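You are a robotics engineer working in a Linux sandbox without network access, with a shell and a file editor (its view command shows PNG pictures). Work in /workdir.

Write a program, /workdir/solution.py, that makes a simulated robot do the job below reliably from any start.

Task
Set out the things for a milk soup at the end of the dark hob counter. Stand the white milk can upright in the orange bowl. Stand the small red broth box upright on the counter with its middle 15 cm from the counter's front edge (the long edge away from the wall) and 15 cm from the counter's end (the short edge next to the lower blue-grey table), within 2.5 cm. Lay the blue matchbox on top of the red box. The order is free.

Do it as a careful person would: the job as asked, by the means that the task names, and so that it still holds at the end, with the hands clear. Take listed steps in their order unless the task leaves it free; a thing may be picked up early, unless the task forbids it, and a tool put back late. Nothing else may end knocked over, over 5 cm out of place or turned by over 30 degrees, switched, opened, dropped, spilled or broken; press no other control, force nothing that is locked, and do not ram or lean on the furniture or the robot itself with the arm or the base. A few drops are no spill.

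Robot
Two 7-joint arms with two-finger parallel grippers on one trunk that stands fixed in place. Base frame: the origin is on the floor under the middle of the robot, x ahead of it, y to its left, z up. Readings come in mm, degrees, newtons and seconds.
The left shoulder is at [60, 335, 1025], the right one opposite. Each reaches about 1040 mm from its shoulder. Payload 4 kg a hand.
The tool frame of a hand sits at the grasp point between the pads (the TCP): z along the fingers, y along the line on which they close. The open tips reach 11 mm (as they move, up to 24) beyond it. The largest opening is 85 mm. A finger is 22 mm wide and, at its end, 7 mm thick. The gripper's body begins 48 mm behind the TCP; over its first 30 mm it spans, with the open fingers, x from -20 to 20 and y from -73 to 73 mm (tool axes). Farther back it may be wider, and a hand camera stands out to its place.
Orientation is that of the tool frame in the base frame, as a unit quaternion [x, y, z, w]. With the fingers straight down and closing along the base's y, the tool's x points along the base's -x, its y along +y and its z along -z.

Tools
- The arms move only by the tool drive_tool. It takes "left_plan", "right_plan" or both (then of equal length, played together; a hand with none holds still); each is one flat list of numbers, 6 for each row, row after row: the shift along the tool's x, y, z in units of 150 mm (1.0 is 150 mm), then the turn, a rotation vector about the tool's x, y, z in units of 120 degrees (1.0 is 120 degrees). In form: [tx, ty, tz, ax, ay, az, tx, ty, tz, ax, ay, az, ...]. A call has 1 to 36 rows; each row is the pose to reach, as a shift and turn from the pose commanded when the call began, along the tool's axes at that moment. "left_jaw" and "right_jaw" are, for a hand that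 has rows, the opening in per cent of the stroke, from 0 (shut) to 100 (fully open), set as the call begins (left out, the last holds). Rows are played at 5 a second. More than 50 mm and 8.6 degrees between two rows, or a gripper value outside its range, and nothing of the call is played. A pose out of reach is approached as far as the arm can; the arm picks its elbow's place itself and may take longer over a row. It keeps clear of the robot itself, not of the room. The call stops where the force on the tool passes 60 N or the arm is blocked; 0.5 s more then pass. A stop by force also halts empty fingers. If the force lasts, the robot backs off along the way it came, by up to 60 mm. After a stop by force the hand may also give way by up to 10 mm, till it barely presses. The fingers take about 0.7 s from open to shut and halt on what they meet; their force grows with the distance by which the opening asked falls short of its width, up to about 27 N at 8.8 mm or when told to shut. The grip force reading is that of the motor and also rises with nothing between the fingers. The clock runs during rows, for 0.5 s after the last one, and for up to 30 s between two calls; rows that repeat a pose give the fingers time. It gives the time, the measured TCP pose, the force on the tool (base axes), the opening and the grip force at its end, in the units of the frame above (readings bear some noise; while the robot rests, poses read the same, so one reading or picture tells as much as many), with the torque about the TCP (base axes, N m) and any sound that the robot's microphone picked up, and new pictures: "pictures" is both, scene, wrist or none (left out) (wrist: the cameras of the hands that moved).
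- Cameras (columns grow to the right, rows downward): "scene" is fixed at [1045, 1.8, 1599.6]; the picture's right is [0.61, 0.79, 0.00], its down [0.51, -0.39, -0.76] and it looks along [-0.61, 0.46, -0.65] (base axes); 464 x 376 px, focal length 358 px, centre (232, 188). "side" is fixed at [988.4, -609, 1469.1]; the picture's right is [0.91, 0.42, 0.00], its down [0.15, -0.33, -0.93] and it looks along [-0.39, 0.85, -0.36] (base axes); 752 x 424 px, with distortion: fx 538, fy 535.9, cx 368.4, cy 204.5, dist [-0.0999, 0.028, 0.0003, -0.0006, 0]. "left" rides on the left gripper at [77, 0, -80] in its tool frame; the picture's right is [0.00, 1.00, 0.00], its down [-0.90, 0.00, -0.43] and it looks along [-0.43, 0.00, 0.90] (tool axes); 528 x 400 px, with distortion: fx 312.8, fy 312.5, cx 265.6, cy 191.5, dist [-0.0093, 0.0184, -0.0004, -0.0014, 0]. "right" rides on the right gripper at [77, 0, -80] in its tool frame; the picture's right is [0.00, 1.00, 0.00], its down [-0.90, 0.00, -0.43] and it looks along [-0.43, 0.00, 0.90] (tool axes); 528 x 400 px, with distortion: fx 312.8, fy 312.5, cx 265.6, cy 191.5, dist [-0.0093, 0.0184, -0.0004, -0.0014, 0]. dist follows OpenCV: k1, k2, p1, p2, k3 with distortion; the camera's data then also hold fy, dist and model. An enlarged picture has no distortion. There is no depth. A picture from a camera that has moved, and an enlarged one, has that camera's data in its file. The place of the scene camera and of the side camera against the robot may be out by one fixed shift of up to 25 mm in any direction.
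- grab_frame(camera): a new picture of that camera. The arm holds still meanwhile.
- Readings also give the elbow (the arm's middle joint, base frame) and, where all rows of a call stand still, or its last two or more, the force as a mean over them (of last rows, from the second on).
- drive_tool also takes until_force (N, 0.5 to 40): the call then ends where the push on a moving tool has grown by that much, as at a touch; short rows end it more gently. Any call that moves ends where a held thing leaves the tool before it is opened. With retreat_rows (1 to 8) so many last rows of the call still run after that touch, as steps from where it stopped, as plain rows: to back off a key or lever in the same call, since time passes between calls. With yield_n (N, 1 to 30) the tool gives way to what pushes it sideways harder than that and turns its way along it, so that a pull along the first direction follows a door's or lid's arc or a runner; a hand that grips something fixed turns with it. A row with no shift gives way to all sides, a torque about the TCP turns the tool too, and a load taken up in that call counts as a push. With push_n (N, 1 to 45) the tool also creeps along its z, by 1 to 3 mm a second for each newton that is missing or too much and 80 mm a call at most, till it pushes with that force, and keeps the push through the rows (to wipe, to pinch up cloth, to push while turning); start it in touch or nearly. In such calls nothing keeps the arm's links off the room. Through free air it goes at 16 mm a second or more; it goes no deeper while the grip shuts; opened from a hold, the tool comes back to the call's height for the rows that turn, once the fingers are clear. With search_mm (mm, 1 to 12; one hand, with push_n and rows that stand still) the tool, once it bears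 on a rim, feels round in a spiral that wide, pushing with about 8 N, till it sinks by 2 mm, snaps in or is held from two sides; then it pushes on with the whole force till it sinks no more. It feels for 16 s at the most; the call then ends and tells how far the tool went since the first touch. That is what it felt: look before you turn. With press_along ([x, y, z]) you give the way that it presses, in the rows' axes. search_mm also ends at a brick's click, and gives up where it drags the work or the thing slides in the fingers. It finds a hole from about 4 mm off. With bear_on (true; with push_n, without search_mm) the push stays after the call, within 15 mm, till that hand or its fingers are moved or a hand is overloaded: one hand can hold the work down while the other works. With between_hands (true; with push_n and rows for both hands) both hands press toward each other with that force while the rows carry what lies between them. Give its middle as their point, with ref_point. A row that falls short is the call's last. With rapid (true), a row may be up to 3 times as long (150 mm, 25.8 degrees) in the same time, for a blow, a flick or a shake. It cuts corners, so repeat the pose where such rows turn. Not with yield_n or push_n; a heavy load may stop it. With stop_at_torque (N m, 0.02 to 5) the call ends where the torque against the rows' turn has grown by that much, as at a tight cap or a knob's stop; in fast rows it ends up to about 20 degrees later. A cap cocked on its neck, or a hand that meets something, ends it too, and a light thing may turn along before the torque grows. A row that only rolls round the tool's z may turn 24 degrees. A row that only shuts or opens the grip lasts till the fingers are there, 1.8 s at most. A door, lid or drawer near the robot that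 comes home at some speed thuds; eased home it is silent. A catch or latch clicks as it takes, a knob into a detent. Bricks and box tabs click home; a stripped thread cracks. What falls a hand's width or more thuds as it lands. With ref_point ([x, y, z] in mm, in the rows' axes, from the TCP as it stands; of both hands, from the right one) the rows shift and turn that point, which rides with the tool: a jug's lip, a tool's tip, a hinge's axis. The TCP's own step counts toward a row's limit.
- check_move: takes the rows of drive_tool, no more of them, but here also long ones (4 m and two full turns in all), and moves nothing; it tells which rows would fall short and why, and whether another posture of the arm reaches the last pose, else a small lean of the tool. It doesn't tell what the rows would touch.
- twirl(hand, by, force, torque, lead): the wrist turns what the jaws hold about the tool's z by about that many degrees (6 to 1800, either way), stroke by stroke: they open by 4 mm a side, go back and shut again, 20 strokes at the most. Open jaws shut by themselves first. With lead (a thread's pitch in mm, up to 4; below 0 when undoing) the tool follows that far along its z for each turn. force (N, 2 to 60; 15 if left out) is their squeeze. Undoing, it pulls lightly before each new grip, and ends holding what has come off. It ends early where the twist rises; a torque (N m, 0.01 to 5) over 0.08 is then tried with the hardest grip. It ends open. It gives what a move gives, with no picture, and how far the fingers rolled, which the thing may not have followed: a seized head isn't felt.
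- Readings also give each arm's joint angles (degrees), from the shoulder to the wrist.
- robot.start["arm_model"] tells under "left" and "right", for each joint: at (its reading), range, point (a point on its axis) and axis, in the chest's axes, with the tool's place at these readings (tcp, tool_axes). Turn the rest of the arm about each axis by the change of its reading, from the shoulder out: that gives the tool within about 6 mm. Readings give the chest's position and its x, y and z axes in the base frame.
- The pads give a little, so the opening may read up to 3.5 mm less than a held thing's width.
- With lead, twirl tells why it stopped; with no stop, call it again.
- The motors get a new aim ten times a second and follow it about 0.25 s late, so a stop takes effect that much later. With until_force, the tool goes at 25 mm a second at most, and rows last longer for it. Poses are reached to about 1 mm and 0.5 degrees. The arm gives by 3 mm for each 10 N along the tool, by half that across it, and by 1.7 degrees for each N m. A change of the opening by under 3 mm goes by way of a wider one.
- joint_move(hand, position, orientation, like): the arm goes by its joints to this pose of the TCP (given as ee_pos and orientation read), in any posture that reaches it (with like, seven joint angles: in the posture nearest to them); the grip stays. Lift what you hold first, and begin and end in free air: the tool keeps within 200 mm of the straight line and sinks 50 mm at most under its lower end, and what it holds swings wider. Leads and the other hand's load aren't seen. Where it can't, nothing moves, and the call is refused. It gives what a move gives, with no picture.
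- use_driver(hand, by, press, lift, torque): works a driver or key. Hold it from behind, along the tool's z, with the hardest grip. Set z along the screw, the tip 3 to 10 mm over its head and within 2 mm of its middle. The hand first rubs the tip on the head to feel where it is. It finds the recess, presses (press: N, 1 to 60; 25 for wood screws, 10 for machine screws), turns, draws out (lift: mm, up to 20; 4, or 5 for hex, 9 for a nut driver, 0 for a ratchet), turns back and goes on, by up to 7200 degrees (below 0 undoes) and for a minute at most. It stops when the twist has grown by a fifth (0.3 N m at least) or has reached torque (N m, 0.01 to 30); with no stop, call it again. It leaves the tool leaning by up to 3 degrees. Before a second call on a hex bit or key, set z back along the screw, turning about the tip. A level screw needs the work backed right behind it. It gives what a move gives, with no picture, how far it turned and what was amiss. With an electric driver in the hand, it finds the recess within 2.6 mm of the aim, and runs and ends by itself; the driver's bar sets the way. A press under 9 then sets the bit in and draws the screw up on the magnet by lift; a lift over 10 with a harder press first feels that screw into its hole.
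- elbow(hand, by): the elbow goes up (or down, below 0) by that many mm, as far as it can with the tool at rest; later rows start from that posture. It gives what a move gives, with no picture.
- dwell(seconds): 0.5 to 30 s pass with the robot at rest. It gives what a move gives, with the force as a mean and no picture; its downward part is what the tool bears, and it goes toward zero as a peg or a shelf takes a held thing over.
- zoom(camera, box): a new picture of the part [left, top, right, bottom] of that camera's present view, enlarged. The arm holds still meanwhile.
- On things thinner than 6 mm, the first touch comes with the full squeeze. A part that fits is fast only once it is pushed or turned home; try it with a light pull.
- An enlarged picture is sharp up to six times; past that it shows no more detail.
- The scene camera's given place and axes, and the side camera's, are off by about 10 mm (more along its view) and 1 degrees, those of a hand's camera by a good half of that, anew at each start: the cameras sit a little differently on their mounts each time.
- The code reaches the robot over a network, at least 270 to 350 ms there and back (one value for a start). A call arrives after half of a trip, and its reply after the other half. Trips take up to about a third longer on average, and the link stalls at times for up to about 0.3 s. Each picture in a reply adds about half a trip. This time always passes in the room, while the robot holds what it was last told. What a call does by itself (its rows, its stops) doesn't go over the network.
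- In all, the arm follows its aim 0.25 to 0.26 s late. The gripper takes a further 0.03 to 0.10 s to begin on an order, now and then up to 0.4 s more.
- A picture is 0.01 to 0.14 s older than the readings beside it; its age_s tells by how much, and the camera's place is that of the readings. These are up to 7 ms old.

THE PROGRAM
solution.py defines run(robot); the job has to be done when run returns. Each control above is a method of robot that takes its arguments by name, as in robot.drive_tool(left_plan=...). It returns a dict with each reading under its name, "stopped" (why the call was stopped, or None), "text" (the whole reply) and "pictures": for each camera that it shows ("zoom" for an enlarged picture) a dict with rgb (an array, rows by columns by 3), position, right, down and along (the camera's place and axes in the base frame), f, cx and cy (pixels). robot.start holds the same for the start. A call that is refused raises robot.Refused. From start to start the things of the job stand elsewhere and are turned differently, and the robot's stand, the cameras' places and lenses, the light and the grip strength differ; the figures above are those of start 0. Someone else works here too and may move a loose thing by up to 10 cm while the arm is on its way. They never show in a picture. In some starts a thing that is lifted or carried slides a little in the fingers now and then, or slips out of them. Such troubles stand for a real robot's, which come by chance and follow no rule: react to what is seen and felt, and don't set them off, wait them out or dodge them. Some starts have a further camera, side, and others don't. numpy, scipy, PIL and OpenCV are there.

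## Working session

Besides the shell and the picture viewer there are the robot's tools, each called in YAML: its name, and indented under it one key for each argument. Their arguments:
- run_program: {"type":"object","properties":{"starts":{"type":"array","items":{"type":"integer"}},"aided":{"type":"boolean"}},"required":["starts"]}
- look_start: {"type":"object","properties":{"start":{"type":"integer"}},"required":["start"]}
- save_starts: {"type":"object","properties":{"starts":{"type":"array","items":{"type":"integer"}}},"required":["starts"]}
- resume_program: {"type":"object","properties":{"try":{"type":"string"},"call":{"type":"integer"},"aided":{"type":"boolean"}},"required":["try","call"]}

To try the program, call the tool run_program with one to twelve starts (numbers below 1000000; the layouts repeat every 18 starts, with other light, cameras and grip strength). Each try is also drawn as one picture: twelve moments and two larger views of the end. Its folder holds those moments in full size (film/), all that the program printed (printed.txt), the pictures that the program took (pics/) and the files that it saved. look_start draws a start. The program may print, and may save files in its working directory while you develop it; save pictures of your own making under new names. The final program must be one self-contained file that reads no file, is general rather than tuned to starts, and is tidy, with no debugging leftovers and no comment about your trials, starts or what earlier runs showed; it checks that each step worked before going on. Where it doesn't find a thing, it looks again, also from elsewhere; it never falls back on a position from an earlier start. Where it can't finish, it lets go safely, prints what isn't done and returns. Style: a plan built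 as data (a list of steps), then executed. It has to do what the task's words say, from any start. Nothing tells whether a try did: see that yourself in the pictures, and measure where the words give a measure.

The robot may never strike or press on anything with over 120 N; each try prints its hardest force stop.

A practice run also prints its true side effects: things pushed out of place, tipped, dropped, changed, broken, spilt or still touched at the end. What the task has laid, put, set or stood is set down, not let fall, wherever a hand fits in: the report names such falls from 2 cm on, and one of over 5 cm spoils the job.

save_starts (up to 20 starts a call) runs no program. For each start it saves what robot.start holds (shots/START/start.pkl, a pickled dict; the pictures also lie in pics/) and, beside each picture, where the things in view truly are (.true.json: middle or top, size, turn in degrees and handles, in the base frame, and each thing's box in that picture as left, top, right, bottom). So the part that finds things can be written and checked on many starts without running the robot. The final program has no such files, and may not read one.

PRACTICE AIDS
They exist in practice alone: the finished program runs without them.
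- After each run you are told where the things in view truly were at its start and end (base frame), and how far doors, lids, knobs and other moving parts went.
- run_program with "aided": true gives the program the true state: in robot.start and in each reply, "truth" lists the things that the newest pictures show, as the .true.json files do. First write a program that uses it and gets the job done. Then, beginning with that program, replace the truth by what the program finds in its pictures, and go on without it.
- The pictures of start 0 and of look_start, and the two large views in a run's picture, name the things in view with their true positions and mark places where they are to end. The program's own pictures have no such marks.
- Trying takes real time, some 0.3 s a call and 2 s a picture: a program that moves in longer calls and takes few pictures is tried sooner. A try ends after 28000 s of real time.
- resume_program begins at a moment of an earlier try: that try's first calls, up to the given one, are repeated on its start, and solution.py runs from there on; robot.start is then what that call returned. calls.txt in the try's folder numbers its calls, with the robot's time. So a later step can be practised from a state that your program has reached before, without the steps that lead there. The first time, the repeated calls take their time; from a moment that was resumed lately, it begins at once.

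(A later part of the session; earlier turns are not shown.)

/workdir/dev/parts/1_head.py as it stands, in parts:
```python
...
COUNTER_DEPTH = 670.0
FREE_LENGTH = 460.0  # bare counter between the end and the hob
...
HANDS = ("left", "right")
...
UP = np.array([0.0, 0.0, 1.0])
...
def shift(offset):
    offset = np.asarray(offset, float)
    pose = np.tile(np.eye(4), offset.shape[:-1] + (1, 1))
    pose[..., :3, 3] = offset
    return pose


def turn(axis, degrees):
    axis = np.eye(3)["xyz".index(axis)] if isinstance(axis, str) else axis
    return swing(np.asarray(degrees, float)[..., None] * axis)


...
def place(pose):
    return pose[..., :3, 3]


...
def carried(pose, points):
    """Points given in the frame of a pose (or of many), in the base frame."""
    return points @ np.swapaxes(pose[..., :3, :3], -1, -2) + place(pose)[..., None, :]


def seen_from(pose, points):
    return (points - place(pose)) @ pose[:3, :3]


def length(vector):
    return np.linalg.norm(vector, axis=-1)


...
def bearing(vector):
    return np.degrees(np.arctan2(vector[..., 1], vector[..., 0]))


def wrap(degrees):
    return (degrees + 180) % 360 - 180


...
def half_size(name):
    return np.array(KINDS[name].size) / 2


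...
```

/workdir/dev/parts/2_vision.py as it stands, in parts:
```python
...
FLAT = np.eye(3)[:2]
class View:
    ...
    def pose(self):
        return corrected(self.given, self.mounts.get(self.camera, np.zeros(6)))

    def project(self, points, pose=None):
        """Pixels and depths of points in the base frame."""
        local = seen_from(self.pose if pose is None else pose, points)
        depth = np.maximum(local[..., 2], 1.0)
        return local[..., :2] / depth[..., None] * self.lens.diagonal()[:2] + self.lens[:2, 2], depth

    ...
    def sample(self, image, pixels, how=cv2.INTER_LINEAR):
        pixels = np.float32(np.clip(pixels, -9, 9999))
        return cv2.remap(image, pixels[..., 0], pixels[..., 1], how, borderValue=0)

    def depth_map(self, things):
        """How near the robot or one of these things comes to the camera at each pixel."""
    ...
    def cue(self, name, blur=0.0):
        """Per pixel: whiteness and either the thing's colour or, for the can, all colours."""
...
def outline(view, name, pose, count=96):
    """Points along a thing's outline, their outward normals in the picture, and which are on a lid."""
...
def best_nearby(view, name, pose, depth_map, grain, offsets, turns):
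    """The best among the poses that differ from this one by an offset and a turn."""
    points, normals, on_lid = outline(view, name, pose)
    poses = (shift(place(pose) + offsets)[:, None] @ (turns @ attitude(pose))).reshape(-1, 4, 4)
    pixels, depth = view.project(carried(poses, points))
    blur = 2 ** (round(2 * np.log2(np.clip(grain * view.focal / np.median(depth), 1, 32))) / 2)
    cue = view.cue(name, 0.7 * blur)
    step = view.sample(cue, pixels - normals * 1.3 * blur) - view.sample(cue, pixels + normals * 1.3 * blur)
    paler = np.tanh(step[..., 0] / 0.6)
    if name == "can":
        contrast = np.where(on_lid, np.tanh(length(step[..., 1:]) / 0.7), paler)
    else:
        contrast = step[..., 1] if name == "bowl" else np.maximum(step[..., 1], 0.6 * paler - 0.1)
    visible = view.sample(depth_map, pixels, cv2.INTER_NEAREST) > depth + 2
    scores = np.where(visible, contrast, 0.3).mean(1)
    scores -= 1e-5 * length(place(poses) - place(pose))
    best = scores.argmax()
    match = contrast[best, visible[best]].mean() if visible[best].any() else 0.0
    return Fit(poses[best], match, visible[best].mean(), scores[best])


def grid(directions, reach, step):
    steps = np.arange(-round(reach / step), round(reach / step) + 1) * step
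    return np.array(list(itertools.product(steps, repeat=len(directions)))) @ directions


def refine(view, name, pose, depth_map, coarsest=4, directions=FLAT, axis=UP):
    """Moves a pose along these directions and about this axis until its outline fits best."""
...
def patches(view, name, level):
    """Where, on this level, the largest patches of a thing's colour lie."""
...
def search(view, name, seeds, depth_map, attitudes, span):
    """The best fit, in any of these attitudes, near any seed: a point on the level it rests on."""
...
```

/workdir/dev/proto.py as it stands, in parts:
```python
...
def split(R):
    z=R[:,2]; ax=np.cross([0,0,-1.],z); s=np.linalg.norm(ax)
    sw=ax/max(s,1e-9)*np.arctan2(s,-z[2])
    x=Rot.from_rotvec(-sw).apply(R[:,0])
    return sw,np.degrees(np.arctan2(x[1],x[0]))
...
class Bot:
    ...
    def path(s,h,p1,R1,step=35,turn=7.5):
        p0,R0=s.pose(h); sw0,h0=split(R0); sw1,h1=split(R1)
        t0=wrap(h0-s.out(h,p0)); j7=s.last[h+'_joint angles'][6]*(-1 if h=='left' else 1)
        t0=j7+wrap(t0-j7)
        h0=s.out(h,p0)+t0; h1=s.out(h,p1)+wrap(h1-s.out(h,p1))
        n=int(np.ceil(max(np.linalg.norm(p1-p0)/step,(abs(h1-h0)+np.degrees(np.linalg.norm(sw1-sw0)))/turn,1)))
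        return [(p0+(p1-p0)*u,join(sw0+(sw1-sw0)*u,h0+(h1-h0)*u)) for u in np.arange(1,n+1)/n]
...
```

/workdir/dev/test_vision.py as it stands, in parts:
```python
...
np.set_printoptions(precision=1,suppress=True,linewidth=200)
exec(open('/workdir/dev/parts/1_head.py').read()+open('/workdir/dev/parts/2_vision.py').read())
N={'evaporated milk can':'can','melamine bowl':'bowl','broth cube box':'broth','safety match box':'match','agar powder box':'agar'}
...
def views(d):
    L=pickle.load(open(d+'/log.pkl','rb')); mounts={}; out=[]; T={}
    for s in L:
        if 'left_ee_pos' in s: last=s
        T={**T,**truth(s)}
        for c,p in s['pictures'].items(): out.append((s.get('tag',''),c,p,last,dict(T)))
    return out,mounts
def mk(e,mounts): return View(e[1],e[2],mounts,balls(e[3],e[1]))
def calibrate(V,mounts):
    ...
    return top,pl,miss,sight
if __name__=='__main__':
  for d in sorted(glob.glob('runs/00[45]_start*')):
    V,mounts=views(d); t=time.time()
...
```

View /workdir/pics/t1.png

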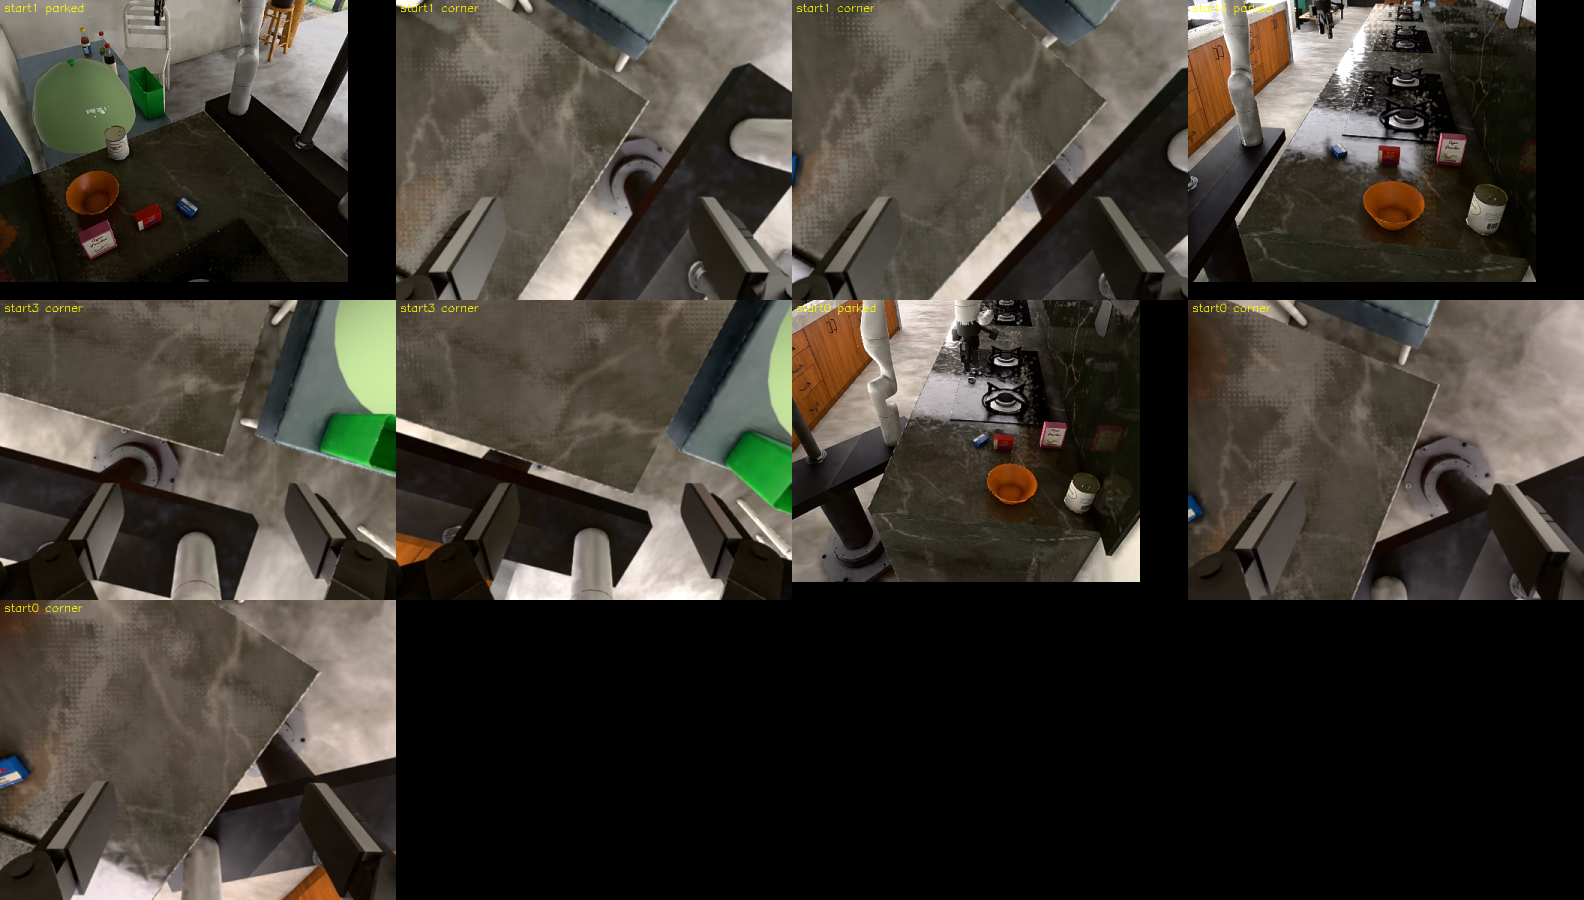

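```bash
cd /workdir; cat > dev/parts/3_corner.py <<'EOF'


# ---------------------------------------------------------------- the counter's corner

MAP_CELL, MAP_CELLS = 3.0, 520
MAP_MIDDLE = np.array([550.0, 0.0, 0.0])


def map_frame(yaw, level):
    """The pose of the first cell of a square map of the work area that is turned by yaw."""
    half = MAP_CELL * (MAP_CELLS - 1) / 2
    return shift(MAP_MIDDLE + UP * level) @ turn("z", yaw) @ shift((-half, -half, 0))


def map_cells():
    steps = np.arange(MAP_CELLS) * MAP_CELL
    return np.dstack([*np.meshgrid(steps, steps), np.zeros((MAP_CELLS, MAP_CELLS))])


def edge_map(view, level, things):
    """Per cell: the doubled direction of the edge that a view shows there, and whether it is seen."""
    pixels, depth = view.project(carried(map_frame(0, level), map_cells()))
    seen = ndimage.binary_erosion(view.sample(view.depth_map(things), pixels, cv2.INTER_NEAREST) > depth, iterations=2)
    top = view.sample(cv2.GaussianBlur(view.logs, (0, 0), 1.2 if view.camera in HANDS else 0.7), pixels)
    dx, dy = (cv2.Sobel(top, -1, *order, scale=1 / 8) for order in ((1, 0), (0, 1)))
    tensor = np.dstack([(dx * dx - dy * dy).mean(2), 2 * (dx * dy).mean(2), (dx * dx + dy * dy).mean(2)])
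    tensor = cv2.GaussianBlur(tensor, (0, 0), 0.8)
    direction = tensor[..., :2] / (tensor[..., 2:] + 0.03 ** 2)
    weight = 1.0 if view.camera in HANDS else 0.6
    return np.float32(np.dstack([direction, np.ones(seen.shape)]) * seen[..., None] * weight)


def best_corner(edge_maps, level, things):
    """The counter frame whose two edges all views agree on, with each edge's support from 0 to 1."""
    total = sum(edge_maps)
    trust = total[..., 2] / (total[..., 2] + 1)
    direction = total[..., :2] / (total[..., 2:] + 1e-3)
    cells, run = map_cells(), int(FREE_LENGTH / MAP_CELL)
    places = np.array([place(pose) for pose in things.values()])

    def along(values, axis):
        return ndimage.uniform_filter1d(values, run, axis, mode="constant", origin=-(run // 2))

    def judge(yaw):
        frame = map_frame(yaw, level)
        to_map = (np.linalg.inv(map_frame(0, level)) @ frame)[:2, [0, 1, 3]] / (1, 1, MAP_CELL)
        across, weight = (cv2.warpAffine(layer, to_map, layer.shape, flags=cv2.WARP_INVERSE_MAP | cv2.INTER_LINEAR)
                          for layer in (direction @ np.float32(turn("z", 2 * yaw)[:2, 0]), trust))
        front, end = (along((np.maximum(sign * across, 0) ** 2 - 0.12) * weight, axis) for sign, axis in ((1, 0), (-1, 1)))
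        inside = seen_from(frame, places)
        possible = ((cells[..., :2] < inside.min(0)[:2]) & (cells[..., :2] > inside.max(0)[:2] - (COUNTER_DEPTH + 40, FREE_LENGTH + 80))).all(2)
        possible &= cells[..., 0] > seen_from(frame, np.zeros(3))[0] + 120
        scores = np.where(possible, front + end, -1)
        best = np.unravel_index(scores.argmax(), scores.shape)
        support = [0.12 + line[best] / max(along(weight, axis)[best], 0.15) for axis, line in enumerate((front, end))]
        return scores[best], frame @ shift(cells[best]), support

    rough = max((judge(yaw)[0], yaw) for yaw in np.arange(-90, 90, 1.5))[1]
    return max((judge(rough + more) for more in np.arange(-1, 1.1, 0.25)), key=lambda found: found[0])[1:]
EOF
sed -i "s#^exec(open.*#exec(''.join(open(f).read() for f in sorted(glob.glob('/workdir/dev/parts/[123]_*.py'))))#" dev/test_vision.py
cat > dev/test_corner.py <<'EOF'
import sys; sys.path.insert(0,'dev')
from test_vision import *
def true_corner(d):
    s=pickle.load(open(d+'/log.pkl','rb'))[0]; top=[t for t in s['truth'] if 'end top' in t['name']][0]
    return shift(top['top'])@turn('z',top['yaw']+180)@shift((-290,-230,0))
for d in sorted(glob.glob('runs/00[45]_start*')):
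    V,mounts=views(d); C=true_corner(d)
    top,pl,miss,sight=calibrate(V,mounts); T=V[4][4]
    fixed=[e for e in V if e[0]=='parked' or (e[1]=='side' and e[0]=='' and e[3]['t']>0)][:2]
    cal=[e for e in V if e[0]=='cal']; cor=[e for e in V if e[0]=='corner']
    t=time.time(); M=[[edge_map(mk(e,mounts),top,T) for e in g] for g in (fixed,cal,cor)]
    out=[]
    for use in (M[0],M[0]+M[1],M[1]+M[2]):
        F,sup=best_corner(use,top,T); E=np.linalg.inv(C)@F
        out.append('%s %.1f sup %.2f %.2f |'%(place(E)[:2],bearing(E[:,0]),*sup))
    print(d[-7:],len(fixed),*out,'%.1fs'%(time.time()-t),flush=True)
EOF
python dev/test_corner.py
```

```text
_start0 2 [-11.3  -6.7] 0.7 sup 0.72 0.14 | [-11.3  -6.7] 0.7 sup 0.70 0.33 | [-0.4 -0.3] -0.5 sup 0.75 0.68 | 6.6s
start10 2 [-26.5  -2.5] 0.0 sup 0.74 0.31 | [-26.5   3.5] 0.0 sup 0.56 0.49 | [3.5 3.5] 0.0 sup 0.84 0.71 | 6.5s
_start5 2 [ -8.5 -21.5] 0.0 sup 0.43 0.45 | [-8.8 13.1] -1.5 sup 0.62 0.21 | [ 0.5 -0.5] 0.0 sup 0.88 0.68 | 7.3s
_start1 2 [-12.5  14.5] 0.0 sup 0.83 0.25 | [-12.5   2.5] 0.0 sup 0.82 0.25 | [-0.5 -0.5] 0.0 sup 0.87 0.55 | 6.8s
start11 2 [-39.4 -33. ] -1.0 sup 0.84 0.26 | [-33.5 -16.5] 0.0 sup 0.53 0.34 | [2.5 1.5] 0.0 sup 0.88 0.74 | 6.6s
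start12 2 [-15.5 -44.5] 0.0 sup 0.35 0.42 | [-0.5  3.5] 0.0 sup 0.51 0.25 | [2.5 0.5] 0.0 sup 0.88 0.65 | 6.6s
start13 2 [-64.1 -26.8] -0.7 sup 0.90 0.58 | [2.5 2.5] 0.0 sup 0.84 0.51 | [2.5 2.5] 0.0 sup 0.89 0.75 | 6.8s
start14 2 [-18.5  18.5] 0.0 sup 0.88 0.21 | [-7.8  5.4] -1.2 sup 0.51 0.37 | [-0.5  0.5] 0.0 sup 0.85 0.69 | 7.2s
_start2 2 [ -2.  -49.1] 1.5 sup 0.81 0.18 | [ 0.5 -2.5] 0.0 sup 0.73 0.46 | [ 0.5 -2.5] 0.0 sup 0.88 0.69 | 7.0s
_start3 2 [ -9.5 -25.5] 0.0 sup 0.74 0.30 | [ -9.5 -28.5] 0.0 sup 0.72 0.34 | [5.5 1.5] 0.0 sup 0.86 0.70 | 6.7s
_start4 2 [ -2.5 -53.5] 3.0 sup 0.59 0.54 | [-24.5   3.5] 0.0 sup 0.56 0.21 | [2.5 0.5] 0.0 sup 0.89 0.63 | 7.0s
_start6 2 [-149.5    5.5] 0.0 sup 0.55 0.37 | [0.5 5.5] 0.0 sup 0.45 0.46 | [ 0.5 -0.5] 0.0 sup 0.84 0.52 | 7.3s
_start7 2 [-116.5   -9.5] 0.0 sup 0.84 0.24 | [3.5 2.5] 0.0 sup 0.70 0.49 | [6.5 2.5] 0.0 sup 0.87 0.70 | 6.8s
_start8 2 [-254.5  -39.5] 0.0 sup 0.58 0.16 | [ 0.5 -0.5] 0.0 sup 0.50 0.44 | [ 0.5 -0.5] 0.0 sup 0.89 0.72 | 7.6s
_start9 2 [-37.9  18.2] -2.7 sup 0.90 0.28 | [ 0.5 -0.5] 0.0 sup 0.59 0.43 | [ 0.5 -0.5] 0.0 sup 0.89 0.53 | 7.2s
```

```bash
cd /workdir; cat > dev/test_fixed.py <<'EOF'
import sys; sys.path.insert(0,'dev')
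from test_vision import *
from test_vision import N
def true_corner(s):
    top=[t for t in s['truth'] if 'end top' in t['name']][0]
    return shift(top['top'])@turn('z',top['yaw']+180)@shift((-290,-230,0))
for d in sorted(glob.glob('runs/00[45]_start*')):
    V,mounts=views(d); C=true_corner(V[0][3]); T=V[4][4]
    fixed=[e for e in V if e[0]=='parked' or (e[1]=='side' and e[0]=='' and e[3]['t']>0)][:2]
    for e in fixed:
        v=mk(e,mounts); out=[]; t=time.time(); B={}
        for n in ('bowl','broth','match','agar','can'):
            dm=v.depth_map(B)
            if n!='can':
                seeds=[p-UP*half_size(n)[2] for p in patches(v,n,900+half_size(n)[2])]
                seeds=[p for p in seeds if 200<p[0]<1150 and abs(p[1])<800][:4]
                F=search(v,n,seeds,dm,[np.eye(4)],18) if seeds else []
            else:
                seeds=carried(C,grid(FLAT,300,100)+(340,250,0)); F=search(v,n,seeds,dm,[np.eye(4)],48)
            if not F: out.append(n+' NONE'); continue
            f=F[0]; other=[g for g in F if length(place(g.pose)-place(f.pose))>40]
            B[n]=f.pose
            out.append('%s %3.0f m%.2f s%.1f (%.2f)'%(n[:3],length(place(f.pose)-place(T[n])),f.match,f.seen,other[0].score if other else 0))
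        print(d[-7:],e[1][:4],*out,'%.1fs'%(time.time()-t),flush=True)
EOF
python dev/test_fixed.py
```

```text
_start0 scen bow  29 m0.52 s1.0 (0.00) bro  44 m0.51 s1.0 (0.00) mat  41 m0.34 s1.0 (0.00) aga  53 m0.61 s1.0 (0.00) can  35 m0.91 s1.0 (0.55) 0.5s
_start0 side bow   8 m0.56 s1.0 (0.00) bro   7 m0.37 s1.0 (0.00) mat   5 m0.28 s1.0 (0.00) aga  12 m0.46 s1.0 (0.00) can  14 m0.88 s1.0 (0.59) 0.6sTraceback (most recent call last):
  File "/workdir/dev/test_fixed.py", line 23, in <module>
    out.append('%s %3.0f m%.2f s%.1f (%.2f)'%(n[:3],length(place(f.pose)-place(T[n])),f.match,f.seen,other[0].score if other else 0))
                                                                               ~^^^
KeyError: 'agar'
```

```bash
cd /workdir; cat > dev/test_close.py <<'EOF'
import sys; sys.path.insert(0,'dev')
from test_vision import *
rng=np.random.default_rng(0)
for d in sorted(glob.glob('runs/00[45]_start*')):
    V,mounts=views(d); top,pl,miss,sight=calibrate(V,mounts); out=[]
    for e in V:
        tag=e[0].split()
        if e[1] not in HANDS or not tag: continue
        if tag[0] in ('look','pre','at','bowl'):
            n=tag[-1]; T=e[4]; v=mk(e,mounts); dm=v.depth_map({k:p for k,p in T.items() if k!=n})
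            g=shift(np.r_[rng.normal(0,3,2),top-900])@T[n]@turn('z',rng.normal(0,3))
            f=refine(v,n,g,dm,4); E=place(f.pose)-place(T[n])
            out.append('%s%s %.0f,%.0f%s m%d s%d|'%(tag[0][0],n[0].upper(),E[0],E[1],'' if n in('can','bowl') else ' a%.0f'%wrap(bearing(f.pose[:,0])-bearing(T[n][:,0])),f.match*10,f.seen*10))
    print(d[-7:],*out,flush=True)
EOF
python dev/test_close.py
```

```text
_start0 bB 2,2 m3 s10| lC 0,-1 m8 s10| pC -3,-0 m7 s10| aC 0,-2 m7 s7| lB 1,0 a-0 m5 s10| pB -2,-2 a0 m4 s10| aB -1,-1 a0 m2 s10| lM 1,-0 a-1 m6 s10| pM 1,-1 a0 m5 s10| aM 1,-5 a1 m4 s10|
start10 bB 1,-3 m2 s10| lC 0,-0 m6 s10| pC 4,-1 m5 s10| aC 0,-4 m5 s7| lB -2,1 a-0 m8 s10| pB -2,1 a-0 m8 s10| aB -3,1 a-1 m7 s7| lM -2,0 a-0 m7 s10| pM -2,1 a0 m6 s10| aM -2,1 a0 m5 s10|
_start5 bB 1,0 m4 s10| lC -0,-1 m9 s10| pC -2,-2 m7 s10| aC -1,-1 m7 s7| lB 1,1 a-1 m7 s10| pB 0,-0 a-1 m5 s8| lB 1,2 a-1 m7 s10| pB 0,1 a-1 m6 s10| aB 1,2 a-1 m4 s7| lM 0,1 a-1 m6 s10| pM 0,1 a-0 m6 s10| aM -2,0 a-1 m5 s10|
_start1 bB 2,-1 m3 s10| lC -0,1 m7 s10| pC -2,4 m7 s10| aC 1,0 m7 s7| lB 2,1 a-0 m5 s10| pB 1,2 a-0 m4 s10| aB -0,-1 a-0 m5 s7| lM -0,1 a0 m5 s10| pM -2,1 a-0 m5 s10| aM -3,4 a-0 m3 s10|
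start11 bB -1,-0 m5 s10| lC -1,-0 m8 s10| pC -1,-1 m9 s10| aC 4,-0 m4 s8| lB -1,-0 a0 m8 s10| pB -1,-0 a0 m6 s10| aB -2,-0 a0 m4 s7| lM -1,-0 a1 m6 s10| pM -0,-1 a1 m4 s10| aM 1,-1 a1 m3 s10|
start12 bB -0,-0 m4 s10| lC 0,-0 m8 s10| pC -1,0 m7 s10| lC 0,0 m8 s10| pC -0,-0 m7 s10| aC -2,-0 m6 s6| lB 1,-0 a0 m7 s10| pB 2,-1 a1 m5 s10| aB -1,-2 a1 m3 s6| lM 0,-1 a-0 m6 s10| pM 1,-2 a1 m4 s10| aM 2,-2 a0 m3 s10|
start13 bB -2,-1 m3 s10| lC -0,-1 m7 s10| pC 1,-0 m8 s10| aC 1,-2 m6 s8| lB -1,-0 a-0 m8 s10| pB -0,-0 a-0 m6 s10| aB -2,5 a2 m2 s2| lM -1,-1 a-0 m5 s10| pM -1,0 a-1 m5 s10| aM 1,-0 a1 m3 s10|
start14 bB -0,1 m3 s10| lC 1,0 m9 s10| pC 3,1 m8 s10| aC 4,2 m9 s7| lB -1,-0 a-1 m6 s10| pB -3,0 a-1 m4 s10| aB -3,1 a-1 m2 s8| lM -1,0 a-1 m6 s10| pM -2,-1 a-1 m5 s10| aM -6,-2 a-0 m4 s10|
_start2 bB -1,-0 m4 s10| lC -1,-1 m8 s10| pC -0,0 m7 s10| aC 0,1 m8 s8| lB 1,-1 a0 m6 s10| pB -2,-2 a-0 m4 s10| aB -1,-1 a-2 m2 s7| lM 0,-1 a0 m6 s10| pM 0,0 a1 m5 s10| aM 2,-1 a-1 m6 s4|
_start3 bB 1,-2 m3 s10| lC 2,-1 m9 s10| pC 4,-2 m8 s10| aC 5,-2 m8 s8| lB 1,-1 a-0 m8 s10| pB 2,-1 a0 m6 s10| aB 2,-2 a0 m5 s7| lM 2,-1 a-1 m6 s10| pM 1,-0 a-1 m5 s10| aM -0,0 a-1 m3 s10|
_start4 bB -0,-1 m5 s10| lC -0,-2 m8 s10| pC -1,-2 m9 s10| lC -0,-2 m9 s10| pC -1,-1 m9 s10| aC -1,-3 m8 s7| lB -0,-2 a-0 m7 s10| pB -0,-2 a-0 m7 s10| aB -1,-2 a-0 m7 s7| lM -1,-2 a-0 m6 s10| pM -1,-2 a0 m5 s10| aM -1,-2 a-0 m5 s10|
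_start6 bB -0,3 m2 s10| lC -1,-1 m7 s10| pC -4,1 m6 s10| aC -1,1 m6 s7| lB -2,0 a-0 m7 s10| pB -0,0 a-0 m5 s10| aB -5,-1 a0 m4 s7| lM -2,0 a-0 m6 s10| pM -1,-1 a-1 m4 s10| aM 1,-3 a-1 m3 s10|
_start7 bB -3,-3 m2 s10| lC -0,-2 m6 s10| pC 3,-0 m4 s10| aC 9,-3 m3 s9| lB 1,-1 a-1 m5 s10| pB -1,-1 a-1 m4 s10| aB -4,-7 a11 m3 s3| lM 0,-2 a-1 m5 s10| pM 0,-1 a-1 m4 s10| aM 1,-0 a-1 m3 s10|
_start8 bB 1,-0 m4 s10| lC 0,-0 m7 s10| pC 0,-1 m6 s10| lC 0,1 m7 s10| pC -2,2 m8 s10| aC -1,1 m7 s7| lB -0,-1 a0 m6 s10| pB -1,-2 a1 m6 s10| aB -2,-2 a-0 m5 s7| lM -1,-1 a0 m6 s10| pM -1,-2 a0 m6 s10| aM -2,-2 a0 m5 s10|
_start9 bB -2,1 m6 s10| lC -1,-0 m8 s10| pC -2,0 m8 s10| aC -2,0 m9 s6| lB -1,0 a0 m7 s10| pB -2,0 a-0 m7 s10| aB -2,0 a-0 m7 s7| lM -2,-0 a0 m6 s10| pM -1,0 a0 m7 s10| aM -1,-0 a0 m7 s10|
```

```bash
cd /workdir; cat > dev/overlay.py <<'EOF'
import sys; sys.path.insert(0,'dev')
from test_vision import *
def draw(v,name,pose,dm=None,im=None):
    if im is None: im=np.uint8(np.clip(v.rgb[:,:,::-1]*255,0,255)).copy()
    pts,nr,_=outline(v,name,pose); px,dep=v.project(carried(pose,pts))
    vis=np.ones(len(px),bool) if dm is None else v.sample(dm,px[None],cv2.INTER_NEAREST)[0]>dep+2
    for p,s in zip(px,vis):
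        if abs(p).max()<3000: cv2.circle(im,(int(round(p[0])),int(round(p[1]))),1,(0,255,0) if s else (255,0,255),-1)
    return im
def tiles(ims,cols,out,f=.75):
    h,w=400,528; o=np.zeros(((len(ims)+cols-1)//cols*h,cols*w,3),np.uint8)
    for k,im in enumerate(ims): im=im[:h,:w]; o[k//cols*h:k//cols*h+im.shape[0],k%cols*w:k%cols*w+im.shape[1]]=im
    cv2.imwrite(out,cv2.resize(o,None,fx=f,fy=f,interpolation=cv2.INTER_AREA))
if __name__=='__main__':
  ims=[]
  for spec in sys.argv[1:]:
    d,tags=spec.split(':'); d=glob.glob('runs/00[45]_start'+d)[0]
    V,mounts=views(d); top,pl,miss,sight=calibrate(V,mounts)
    for tg in tags.split(','):
        e=[e for e in V if e[0]==tg and e[1] in HANDS][-1]; n=tg.split()[-1]; T=e[4]; v=mk(e,mounts); dm=v.depth_map({k:p for k,p in T.items() if k!=n})
        f=refine(v,n,shift((0,0,top-900))@T[n],dm,4); im=draw(v,n,f.pose,dm); cv2.putText(im,spec.split(':')[0]+' '+tg+' %.2f'%f.match,(5,15),0,.5,(0,255,255)); ims.append(im)
        c=v.cue(n)[...,1]; ims.append(draw(v,n,f.pose,dm,np.uint8(np.dstack([c]*3).clip(0,1)*255))) if n!='can' else None
  tiles(ims,4,'pics/t1.png')
EOF
python dev/overlay.py "10:bowl" "7:bowl,at can,pre can" "2:at broth" "14:at broth,at match"
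```

```text
(no output)
```

View /workdir/pics/t1.png

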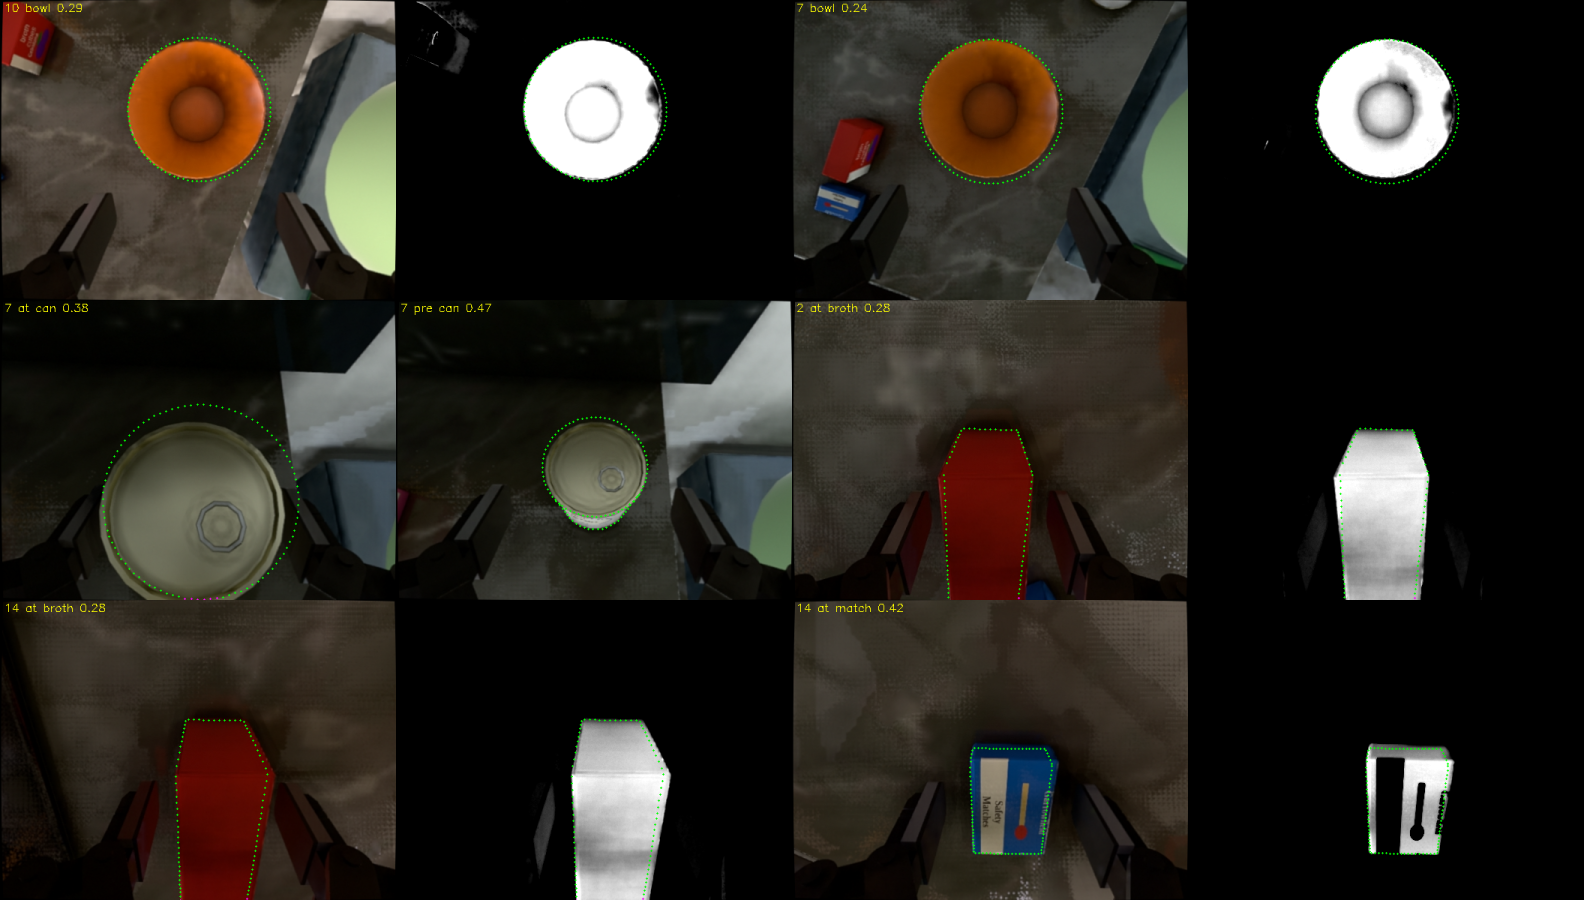

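```bash
cd /workdir; cat > dev/test_size.py <<'EOF'
import sys; sys.path.insert(0,'dev')
import test_vision as tv
from test_vision import *
r0=tv.rings; K={}
def rings2(name):
    lo,hi=r0(name)
    if name in K:
        a,b=K[name]; return lo*(a,a,1),hi*(b,b,1)
    return lo,hi
tv.rings=rings2
res={}
for d in sorted(glob.glob('runs/00[45]_start*'))[:10]:
    V,mounts=views(d); K.clear(); top,pl,miss,sight=calibrate(V,mounts)
    for e in V:
        if e[1] in HANDS and e[0] in('bowl','look can','pre can','cal'):
            n='can' if 'can' in e[0] else 'bowl'; T=e[4]; v=mk(e,mounts); dm=v.depth_map({k:p for k,p in T.items() if k!=n})
            for i,ks in enumerate(([1,.97,.94,.91] if n=='can' else [1],)):
              for a in ks:
                for b in (1,.985,.97,.955,.94,.925):
                    K[n]=(a,b); f=refine(v,n,shift((0,0,top-900))@T[n],dm,2)
                    if f.seen>.9: res.setdefault((e[0],a,b),[]).append(f.match)
for t in ('bowl','cal','look can','pre can'):
    for a in [1,.97,.94,.91]:
        r=[np.mean(v) for k,v in res.items() if k[:2]==(t,a)]
        if r: print(t,a,np.round(np.array(r)*100))
EOF
python dev/test_size.py
```

```text
bowl 1 [41. 50. 41. 30. 26. 23.]
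cal 1 [57. 52. 41. 33. 28. 25.]
look can 1 [84. 83. 78. 73. 67. 62.]
look can 0.97 [87. 86. 81. 75. 67. 60.]
look can 0.94 [85. 86. 83. 76. 67. 62.]
look can 0.91 [80. 82. 79. 72. 66. 64.]
pre can 1 [78. 79. 75. 68. 66. 58.]
pre can 0.97 [80. 84. 79. 72. 64. 60.]
pre can 0.94 [78. 82. 80. 75. 67. 64.]
pre can 0.91 [72. 77. 76. 72. 68. 65.]
```

```bash
cd /workdir; python - <<'EOF'
p='dev/parts/2_vision.py'; s=open(p).read()
old=s[s.index("    pixels, depth = view.project(carried(poses, points))\n    blur"):s.index("    cue = view.cue(name, 0.7 * blur)")]
new='''    pixels, depth = view.project(carried(poses, points))
    per_mm = view.focal / np.median(depth)
    swell = np.linspace(-1, 1, 5) * (0.5 + 1.7 * per_mm) if grain < 3 else [0]
    pixels = np.vstack([pixels + normals * more for more in swell])
    poses, depth = np.vstack([poses] * len(swell)), np.vstack([depth] * len(swell))
    blur = 2 ** (round(2 * np.log2(np.clip(max(grain, 1) * per_mm, 1.4, 32))) / 2)
'''
s=s.replace(old,new)
s=s.replace("view.sample(cue, pixels - normals * 1.3 * blur) - view.sample(cue, pixels + normals * 1.3 * blur)","view.sample(cue, pixels - normals * 1.5 * blur) - view.sample(cue, pixels + normals * 1.5 * blur)")
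open(p,'w').write(s)
p='dev/test_fixed.py'; s=open(p).read()
s=s.replace("length(place(f.pose)-place(T[n]))","length(place(f.pose)-place(T[n])) if n in T else -1")
open(p,'w').write(s)
EOF
python dev/test_close.py > /tmp/a.txt & python dev/test_fixed.py; wait; cat /tmp/a.txt
```

```text
_start0 scen bow  30 m0.86 s1.0 (0.00) bro  47 m0.58 s1.0 (0.00) mat  44 m0.43 s1.0 (0.00) aga  51 m0.66 s1.0 (0.00) can  35 m0.95 s1.0 (0.64) 0.8s
_start0 side bow   8 m0.67 s1.0 (0.00) bro   5 m0.44 s1.0 (0.00) mat   8 m0.40 s1.0 (0.00) aga  13 m0.57 s1.0 (0.00) can  15 m0.92 s1.0 (0.67) 0.8s
start10 scen bow  22 m0.86 s1.0 (0.00) bro  22 m0.64 s1.0 (0.00) mat  25 m0.53 s1.0 (0.00) aga  -1 m0.66 s1.0 (0.00) can  21 m0.85 s1.0 (0.44) 0.6s
start10 side bow  11 m0.70 s1.0 (0.00) bro  36 m0.28 s1.0 (0.00) mat  28 m0.26 s1.0 (0.00) aga  -1 m0.28 s1.0 (0.00) can  17 m0.92 s1.0 (0.70) 0.8s
_start5 scen bow  15 m0.85 s1.0 (0.00) bro   9 m0.75 s1.0 (0.00) mat  12 m0.76 s1.0 (0.00) aga  -1 m0.82 s1.0 (0.00) can  20 m0.93 s1.0 (0.44) 0.6s
_start5 side bow  33 m0.74 s1.0 (0.00) bro  40 m0.69 s0.6 (0.00) mat  48 m0.40 s1.0 (0.00) aga  -1 m0.80 s0.6 (0.00) can 236 m0.77 s0.4 (0.45) 0.8s
_start1 scen bow   9 m0.76 s1.0 (0.00) bro   4 m0.64 s1.0 (0.00) mat   1 m0.53 s1.0 (0.00) aga  -1 m0.64 s1.0 (0.00) can   5 m0.68 s1.0 (0.58) 0.6s
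_start1 side bow  15 m0.55 s1.0 (0.00) bro  15 m0.37 s1.0 (0.00) match NONE aga  -1 m0.33 s0.7 (0.00) can 552 m0.65 s1.0 (0.64) 0.6s
start11 scen bow  31 m0.83 s1.0 (0.00) bro  30 m0.65 s1.0 (0.00) mat  35 m0.65 s1.0 (0.00) aga  -1 m0.76 s1.0 (0.00) can  29 m0.77 s1.0 (0.43) 0.6s
start11 side bow  25 m0.71 s1.0 (0.00) bro  24 m0.47 s1.0 (0.00) mat  17 m0.26 s1.0 (0.00) aga  -1 m0.58 s1.0 (0.00) can  27 m0.91 s1.0 (0.62) 0.7s
start12 scen bow  24 m0.82 s1.0 (0.00) bro  24 m0.53 s1.0 (0.00) mat  13 m0.29 s1.0 (0.00) aga  26 m0.67 s1.0 (0.00) can  27 m0.94 s1.0 (0.66) 0.6s
start12 side bow  47 m0.66 s1.0 (0.00) bro  35 m0.50 s1.0 (0.00) match NONE aga  34 m0.57 s1.0 (0.00) can  33 m0.88 s1.0 (0.50) 0.6s
start13 scen bow  27 m0.83 s1.0 (0.00) bro  25 m0.70 s1.0 (0.00) mat  26 m0.62 s1.0 (0.00) aga  -1 m0.81 s1.0 (0.00) can  26 m0.71 s1.0 (0.45) 0.6s
start13 side bow  30 m0.69 s0.1 (0.00) bro  21 m0.00 s0.0 (0.00) match NONE aga  -1 m0.68 s1.0 (0.00) can  10 m0.96 s1.0 (0.48) 0.6s
start14 scen bow  24 m0.85 s1.0 (0.00) bro  28 m0.59 s1.0 (0.00) mat  34 m0.40 s1.0 (0.00) aga  -1 m0.56 s1.0 (0.00) can  28 m0.93 s1.0 (0.62) 0.6s
start14 side bow  21 m0.71 s1.0 (0.00) bro  17 m0.63 s1.0 (0.00) mat  18 m0.47 s1.0 (0.00) aga  -1 m0.70 s1.0 (0.00) can  26 m0.79 s0.8 (0.39) 0.7s
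_start2 scen bow  48 m0.82 s1.0 (0.00) bro  58 m0.49 s1.0 (0.00) mat  54 m0.32 s1.0 (0.00) aga  -1 m0.26 s1.0 (0.21) can  39 m0.90 s1.0 (0.63) 0.7s
_start2 side bow  45 m0.69 s1.0 (0.00) bro  37 m0.56 s1.0 (0.00) mat  33 m0.40 s1.0 (0.00) aga  -1 m0.62 s1.0 (0.00) can  60 m0.71 s0.7 (0.35) 0.7s
_start3 scen bow   9 m0.86 s1.0 (0.00) bro   7 m0.47 s1.0 (0.00) mat   5 m0.34 s1.0 (0.00) aga  -1 m0.65 s1.0 (0.00) can  14 m0.97 s1.0 (0.60) 0.7s
_start3 side bow  15 m0.74 s1.0 (0.00) bro   6 m0.64 s1.0 (0.00) mat  10 m0.43 s1.0 (0.00) aga  -1 m0.68 s1.0 (0.00) can  11 m0.82 s1.0 (0.51) 0.7s
_start4 scen bow  33 m0.80 s1.0 (0.00) bro  34 m0.63 s1.0 (0.00) mat  39 m0.55 s1.0 (0.00) aga  -1 m0.63 s1.0 (0.00) can  22 m0.93 s0.8 (0.58) 0.6s
_start4 side bow  16 m0.77 s1.0 (0.00) bro  36 m0.38 s1.0 (0.00) mat  41 m0.23 s1.0 (0.00) aga  -1 m0.20 s1.0 (0.00) can  23 m0.92 s1.0 (0.63) 0.8s
_start6 scen bow  21 m0.86 s1.0 (0.00) bro  29 m0.65 s1.0 (0.00) mat  37 m0.58 s1.0 (0.00) aga  -1 m0.68 s1.0 (0.00) can  18 m0.95 s1.0 (0.48) 0.6s
_start6 side bow  14 m0.52 s1.0 (0.00) bro   6 m0.40 s1.0 (0.00) match NONE aga  -1 m0.33 s1.0 (0.00) can  10 m0.83 s1.0 (0.65) 0.6s
_start7 scen bow   6 m0.80 s1.0 (0.00) bro   1 m0.72 s1.0 (0.00) mat   4 m0.61 s1.0 (0.00) aga  -1 m0.74 s1.0 (0.00) can   8 m0.77 s1.0 (0.48) 0.6s
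_start7 side bow  36 m0.69 s1.0 (0.00) bro  73 m0.38 s1.0 (0.00) match NONE aga  -1 m0.61 s1.0 (0.00) can  43 m0.95 s1.0 (0.53) 0.7s
_start8 scen bow  51 m0.82 s1.0 (0.00) bro  58 m0.78 s0.5 (0.00) mat  53 m0.37 s1.0 (0.00) aga  -1 m0.33 s1.0 (0.00) can  43 m0.93 s0.7 (0.56) 0.7s
_start8 side bow  26 m0.64 s1.0 (0.00) bro  22 m0.62 s1.0 (0.00) mat  33 m0.37 s1.0 (0.00) aga  -1 m0.62 s1.0 (0.00) can  41 m0.61 s1.0 (0.44) 0.7s
_start9 scen bow  21 m0.84 s1.0 (0.00) bro  25 m0.39 s1.0 (0.00) mat  24 m0.36 s1.0 (0.00) aga  -1 m0.33 s1.0 (0.24) can  25 m0.73 s1.0 (0.67) 0.7s
_start9 side bow  26 m0.77 s0.3 (0.00) broth NONE mat  13 m0.00 s0.0 (0.00) aga  -1 m0.00 s0.0 (0.00) can 532 m0.93 s0.3 (0.47) 0.8s
_start0 bB 1,0 m7 s10| lC 0,-1 m9 s10| pC -1,-1 m9 s10| aC 2,-0 m7 s8| lB 1,-1 a-0 m9 s10| pB 0,-2 a-1 m8 s10| aB -1,-3 a0 m7 s10| lM 1,-0 a-1 m7 s10| pM 2,-1 a-0 m7 s10| aM 2,-3 a-0 m7 s10|
start10 bB -0,-0 m7 s10| lC -1,-1 m9 s10| pC 1,-1 m9 s10| aC 3,-0 m9 s8| lB -2,1 a-0 m9 s10| pB -2,1 a-0 m9 s10| aB -2,1 a-1 m8 s7| lM -2,0 a-0 m7 s10| pM -2,1 a0 m7 s10| aM -2,1 a0 m6 s10|
_start5 bB 0,-1 m7 s10| lC -0,-0 m9 s10| pC -1,-1 m9 s10| aC 1,0 m7 s8| lB 1,1 a-1 m8 s10| pB 1,-0 a-0 m7 s8| lB 1,2 a-1 m8 s10| pB 1,2 a-1 m9 s10| aB 1,1 a-1 m7 s7| lM 1,1 a-1 m7 s10| pM 1,1 a-1 m7 s10| aM -1,1 a-1 m7 s10|
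_start1 bB -0,1 m7 s10| lC 1,0 m8 s10| pC -1,2 m9 s10| aC 1,2 m8 s6| lB 0,1 a-0 m9 s10| pB -1,0 a0 m8 s10| aB -1,-0 a0 m9 s7| lM 0,1 a1 m7 s10| pM -1,1 a1 m6 s10| aM -2,3 a1 m7 s10|
start11 bB -1,-1 m7 s10| lC -2,-1 m9 s10| pC -1,-1 m9 s10| aC -1,-1 m9 s7| lB -1,-0 a0 m9 s10| pB -1,-0 a0 m8 s10| aB -2,-0 a-0 m7 s8| lM -1,-1 a1 m7 s10| pM -2,0 a1 m6 s10| aM -2,0 a1 m5 s10|
start12 bB 0,-0 m8 s10| lC 1,0 m9 s10| pC -1,0 m9 s10| lC -1,0 m9 s10| pC -1,-0 m9 s10| aC 1,-1 m9 s7| lB 1,-0 a0 m8 s10| pB 1,-1 a0 m6 s10| aB 1,-1 a-0 m5 s7| lM 1,-1 a-0 m7 s10| pM -1,-1 a0 m5 s10| aM 1,-1 a1 m4 s10|
start13 bB -0,-1 m7 s10| lC -0,-1 m8 s10| pC 1,-0 m9 s10| aC 3,0 m9 s10| lB -1,-0 a-0 m9 s10| pB 0,-0 a-0 m8 s10| aB -3,4 a3 m4 s3| lM -1,-1 a-0 m6 s10| pM -1,-0 a0 m7 s10| aM -0,1 a0 m8 s10|
start14 bB 1,1 m7 s10| lC 1,1 m9 s10| pC 3,1 m9 s10| aC 7,2 m7 s9| lB -1,0 a-1 m9 s10| pB -2,0 a-1 m8 s10| aB -3,-0 a-1 m6 s8| lM -1,0 a-1 m7 s10| pM -2,-1 a-1 m6 s10| aM -4,-2 a-1 m5 s10|
_start2 bB -1,-0 m7 s10| lC -1,-0 m9 s10| pC -1,1 m9 s10| aC 3,1 m6 s10| lB 0,-1 a0 m9 s10| pB -1,-1 a0 m8 s10| aB -3,-1 a-0 m6 s7| lM 0,-1 a0 m7 s10| pM 0,1 a0 m7 s10| aM 4,-1 a1 m8 s4|
_start3 bB 1,-1 m7 s10| lC 1,-1 m9 s10| pC 3,-2 m9 s10| aC 5,-2 m9 s10| lB 1,-1 a-0 m9 s10| pB 2,-1 a-0 m8 s10| aB 3,-2 a-0 m9 s7| lM 1,-0 a-1 m7 s10| pM 1,-0 a-1 m6 s10| aM 1,1 a0 m6 s10|
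_start4 bB -1,-2 m7 s10| lC -1,-2 m9 s10| pC -1,-2 m9 s10| lC -0,-2 m9 s10| pC -1,-2 m9 s10| aC -2,-2 m9 s7| lB -0,-2 a-0 m9 s10| pB -0,-2 a-0 m8 s10| aB -1,-3 a-1 m8 s7| lM -1,-2 a0 m7 s10| pM -1,-2 a0 m6 s10| aM -2,-3 a-0 m6 s10|
_start6 bB -0,-0 m7 s10| lC -0,-1 m9 s10| pC -4,0 m8 s10| aC -3,2 m8 s7| lB -2,0 a-0 m8 s10| pB -2,0 a-0 m8 s10| aB -2,0 a-1 m8 s7| lM -2,0 a-0 m7 s10| pM -2,0 a-0 m7 s10| aM -1,-0 a-0 m6 s10|
_start7 bB -0,-1 m7 s10| lC -0,-1 m9 s10| pC 2,-0 m9 s10| aC 3,-0 m9 s8| lB -0,-0 a-1 m8 s10| pB 1,-0 a-1 m8 s10| aB -3,-6 a4 m5 s3| lM 0,-1 a-1 m7 s10| pM -1,-0 a-1 m7 s10| aM -1,1 a-1 m7 s10|
_start8 bB 1,-0 m7 s10| lC -0,-0 m8 s10| pC 0,0 m9 s10| lC -0,1 m8 s10| pC -2,-0 m9 s10| aC 3,0 m7 s8| lB -1,-1 a1 m9 s10| pB -2,-1 a1 m9 s10| aB -4,-1 a0 m8 s7| lM -1,-1 a0 m7 s10| pM -1,-2 a0 m7 s10| aM -4,-2 a-0 m6 s10|
_start9 bB -3,1 m7 s10| lC -2,0 m9 s10| pC -2,-0 m9 s10| aC -0,-2 m8 s7| lB -2,0 a0 m8 s10| pB -2,-0 a-0 m9 s10| aB -3,-0 a-0 m8 s7| lM -2,-0 a0 m7 s10| pM -1,0 a0 m8 s10| aM -1,-0 a0 m8 s10|
```

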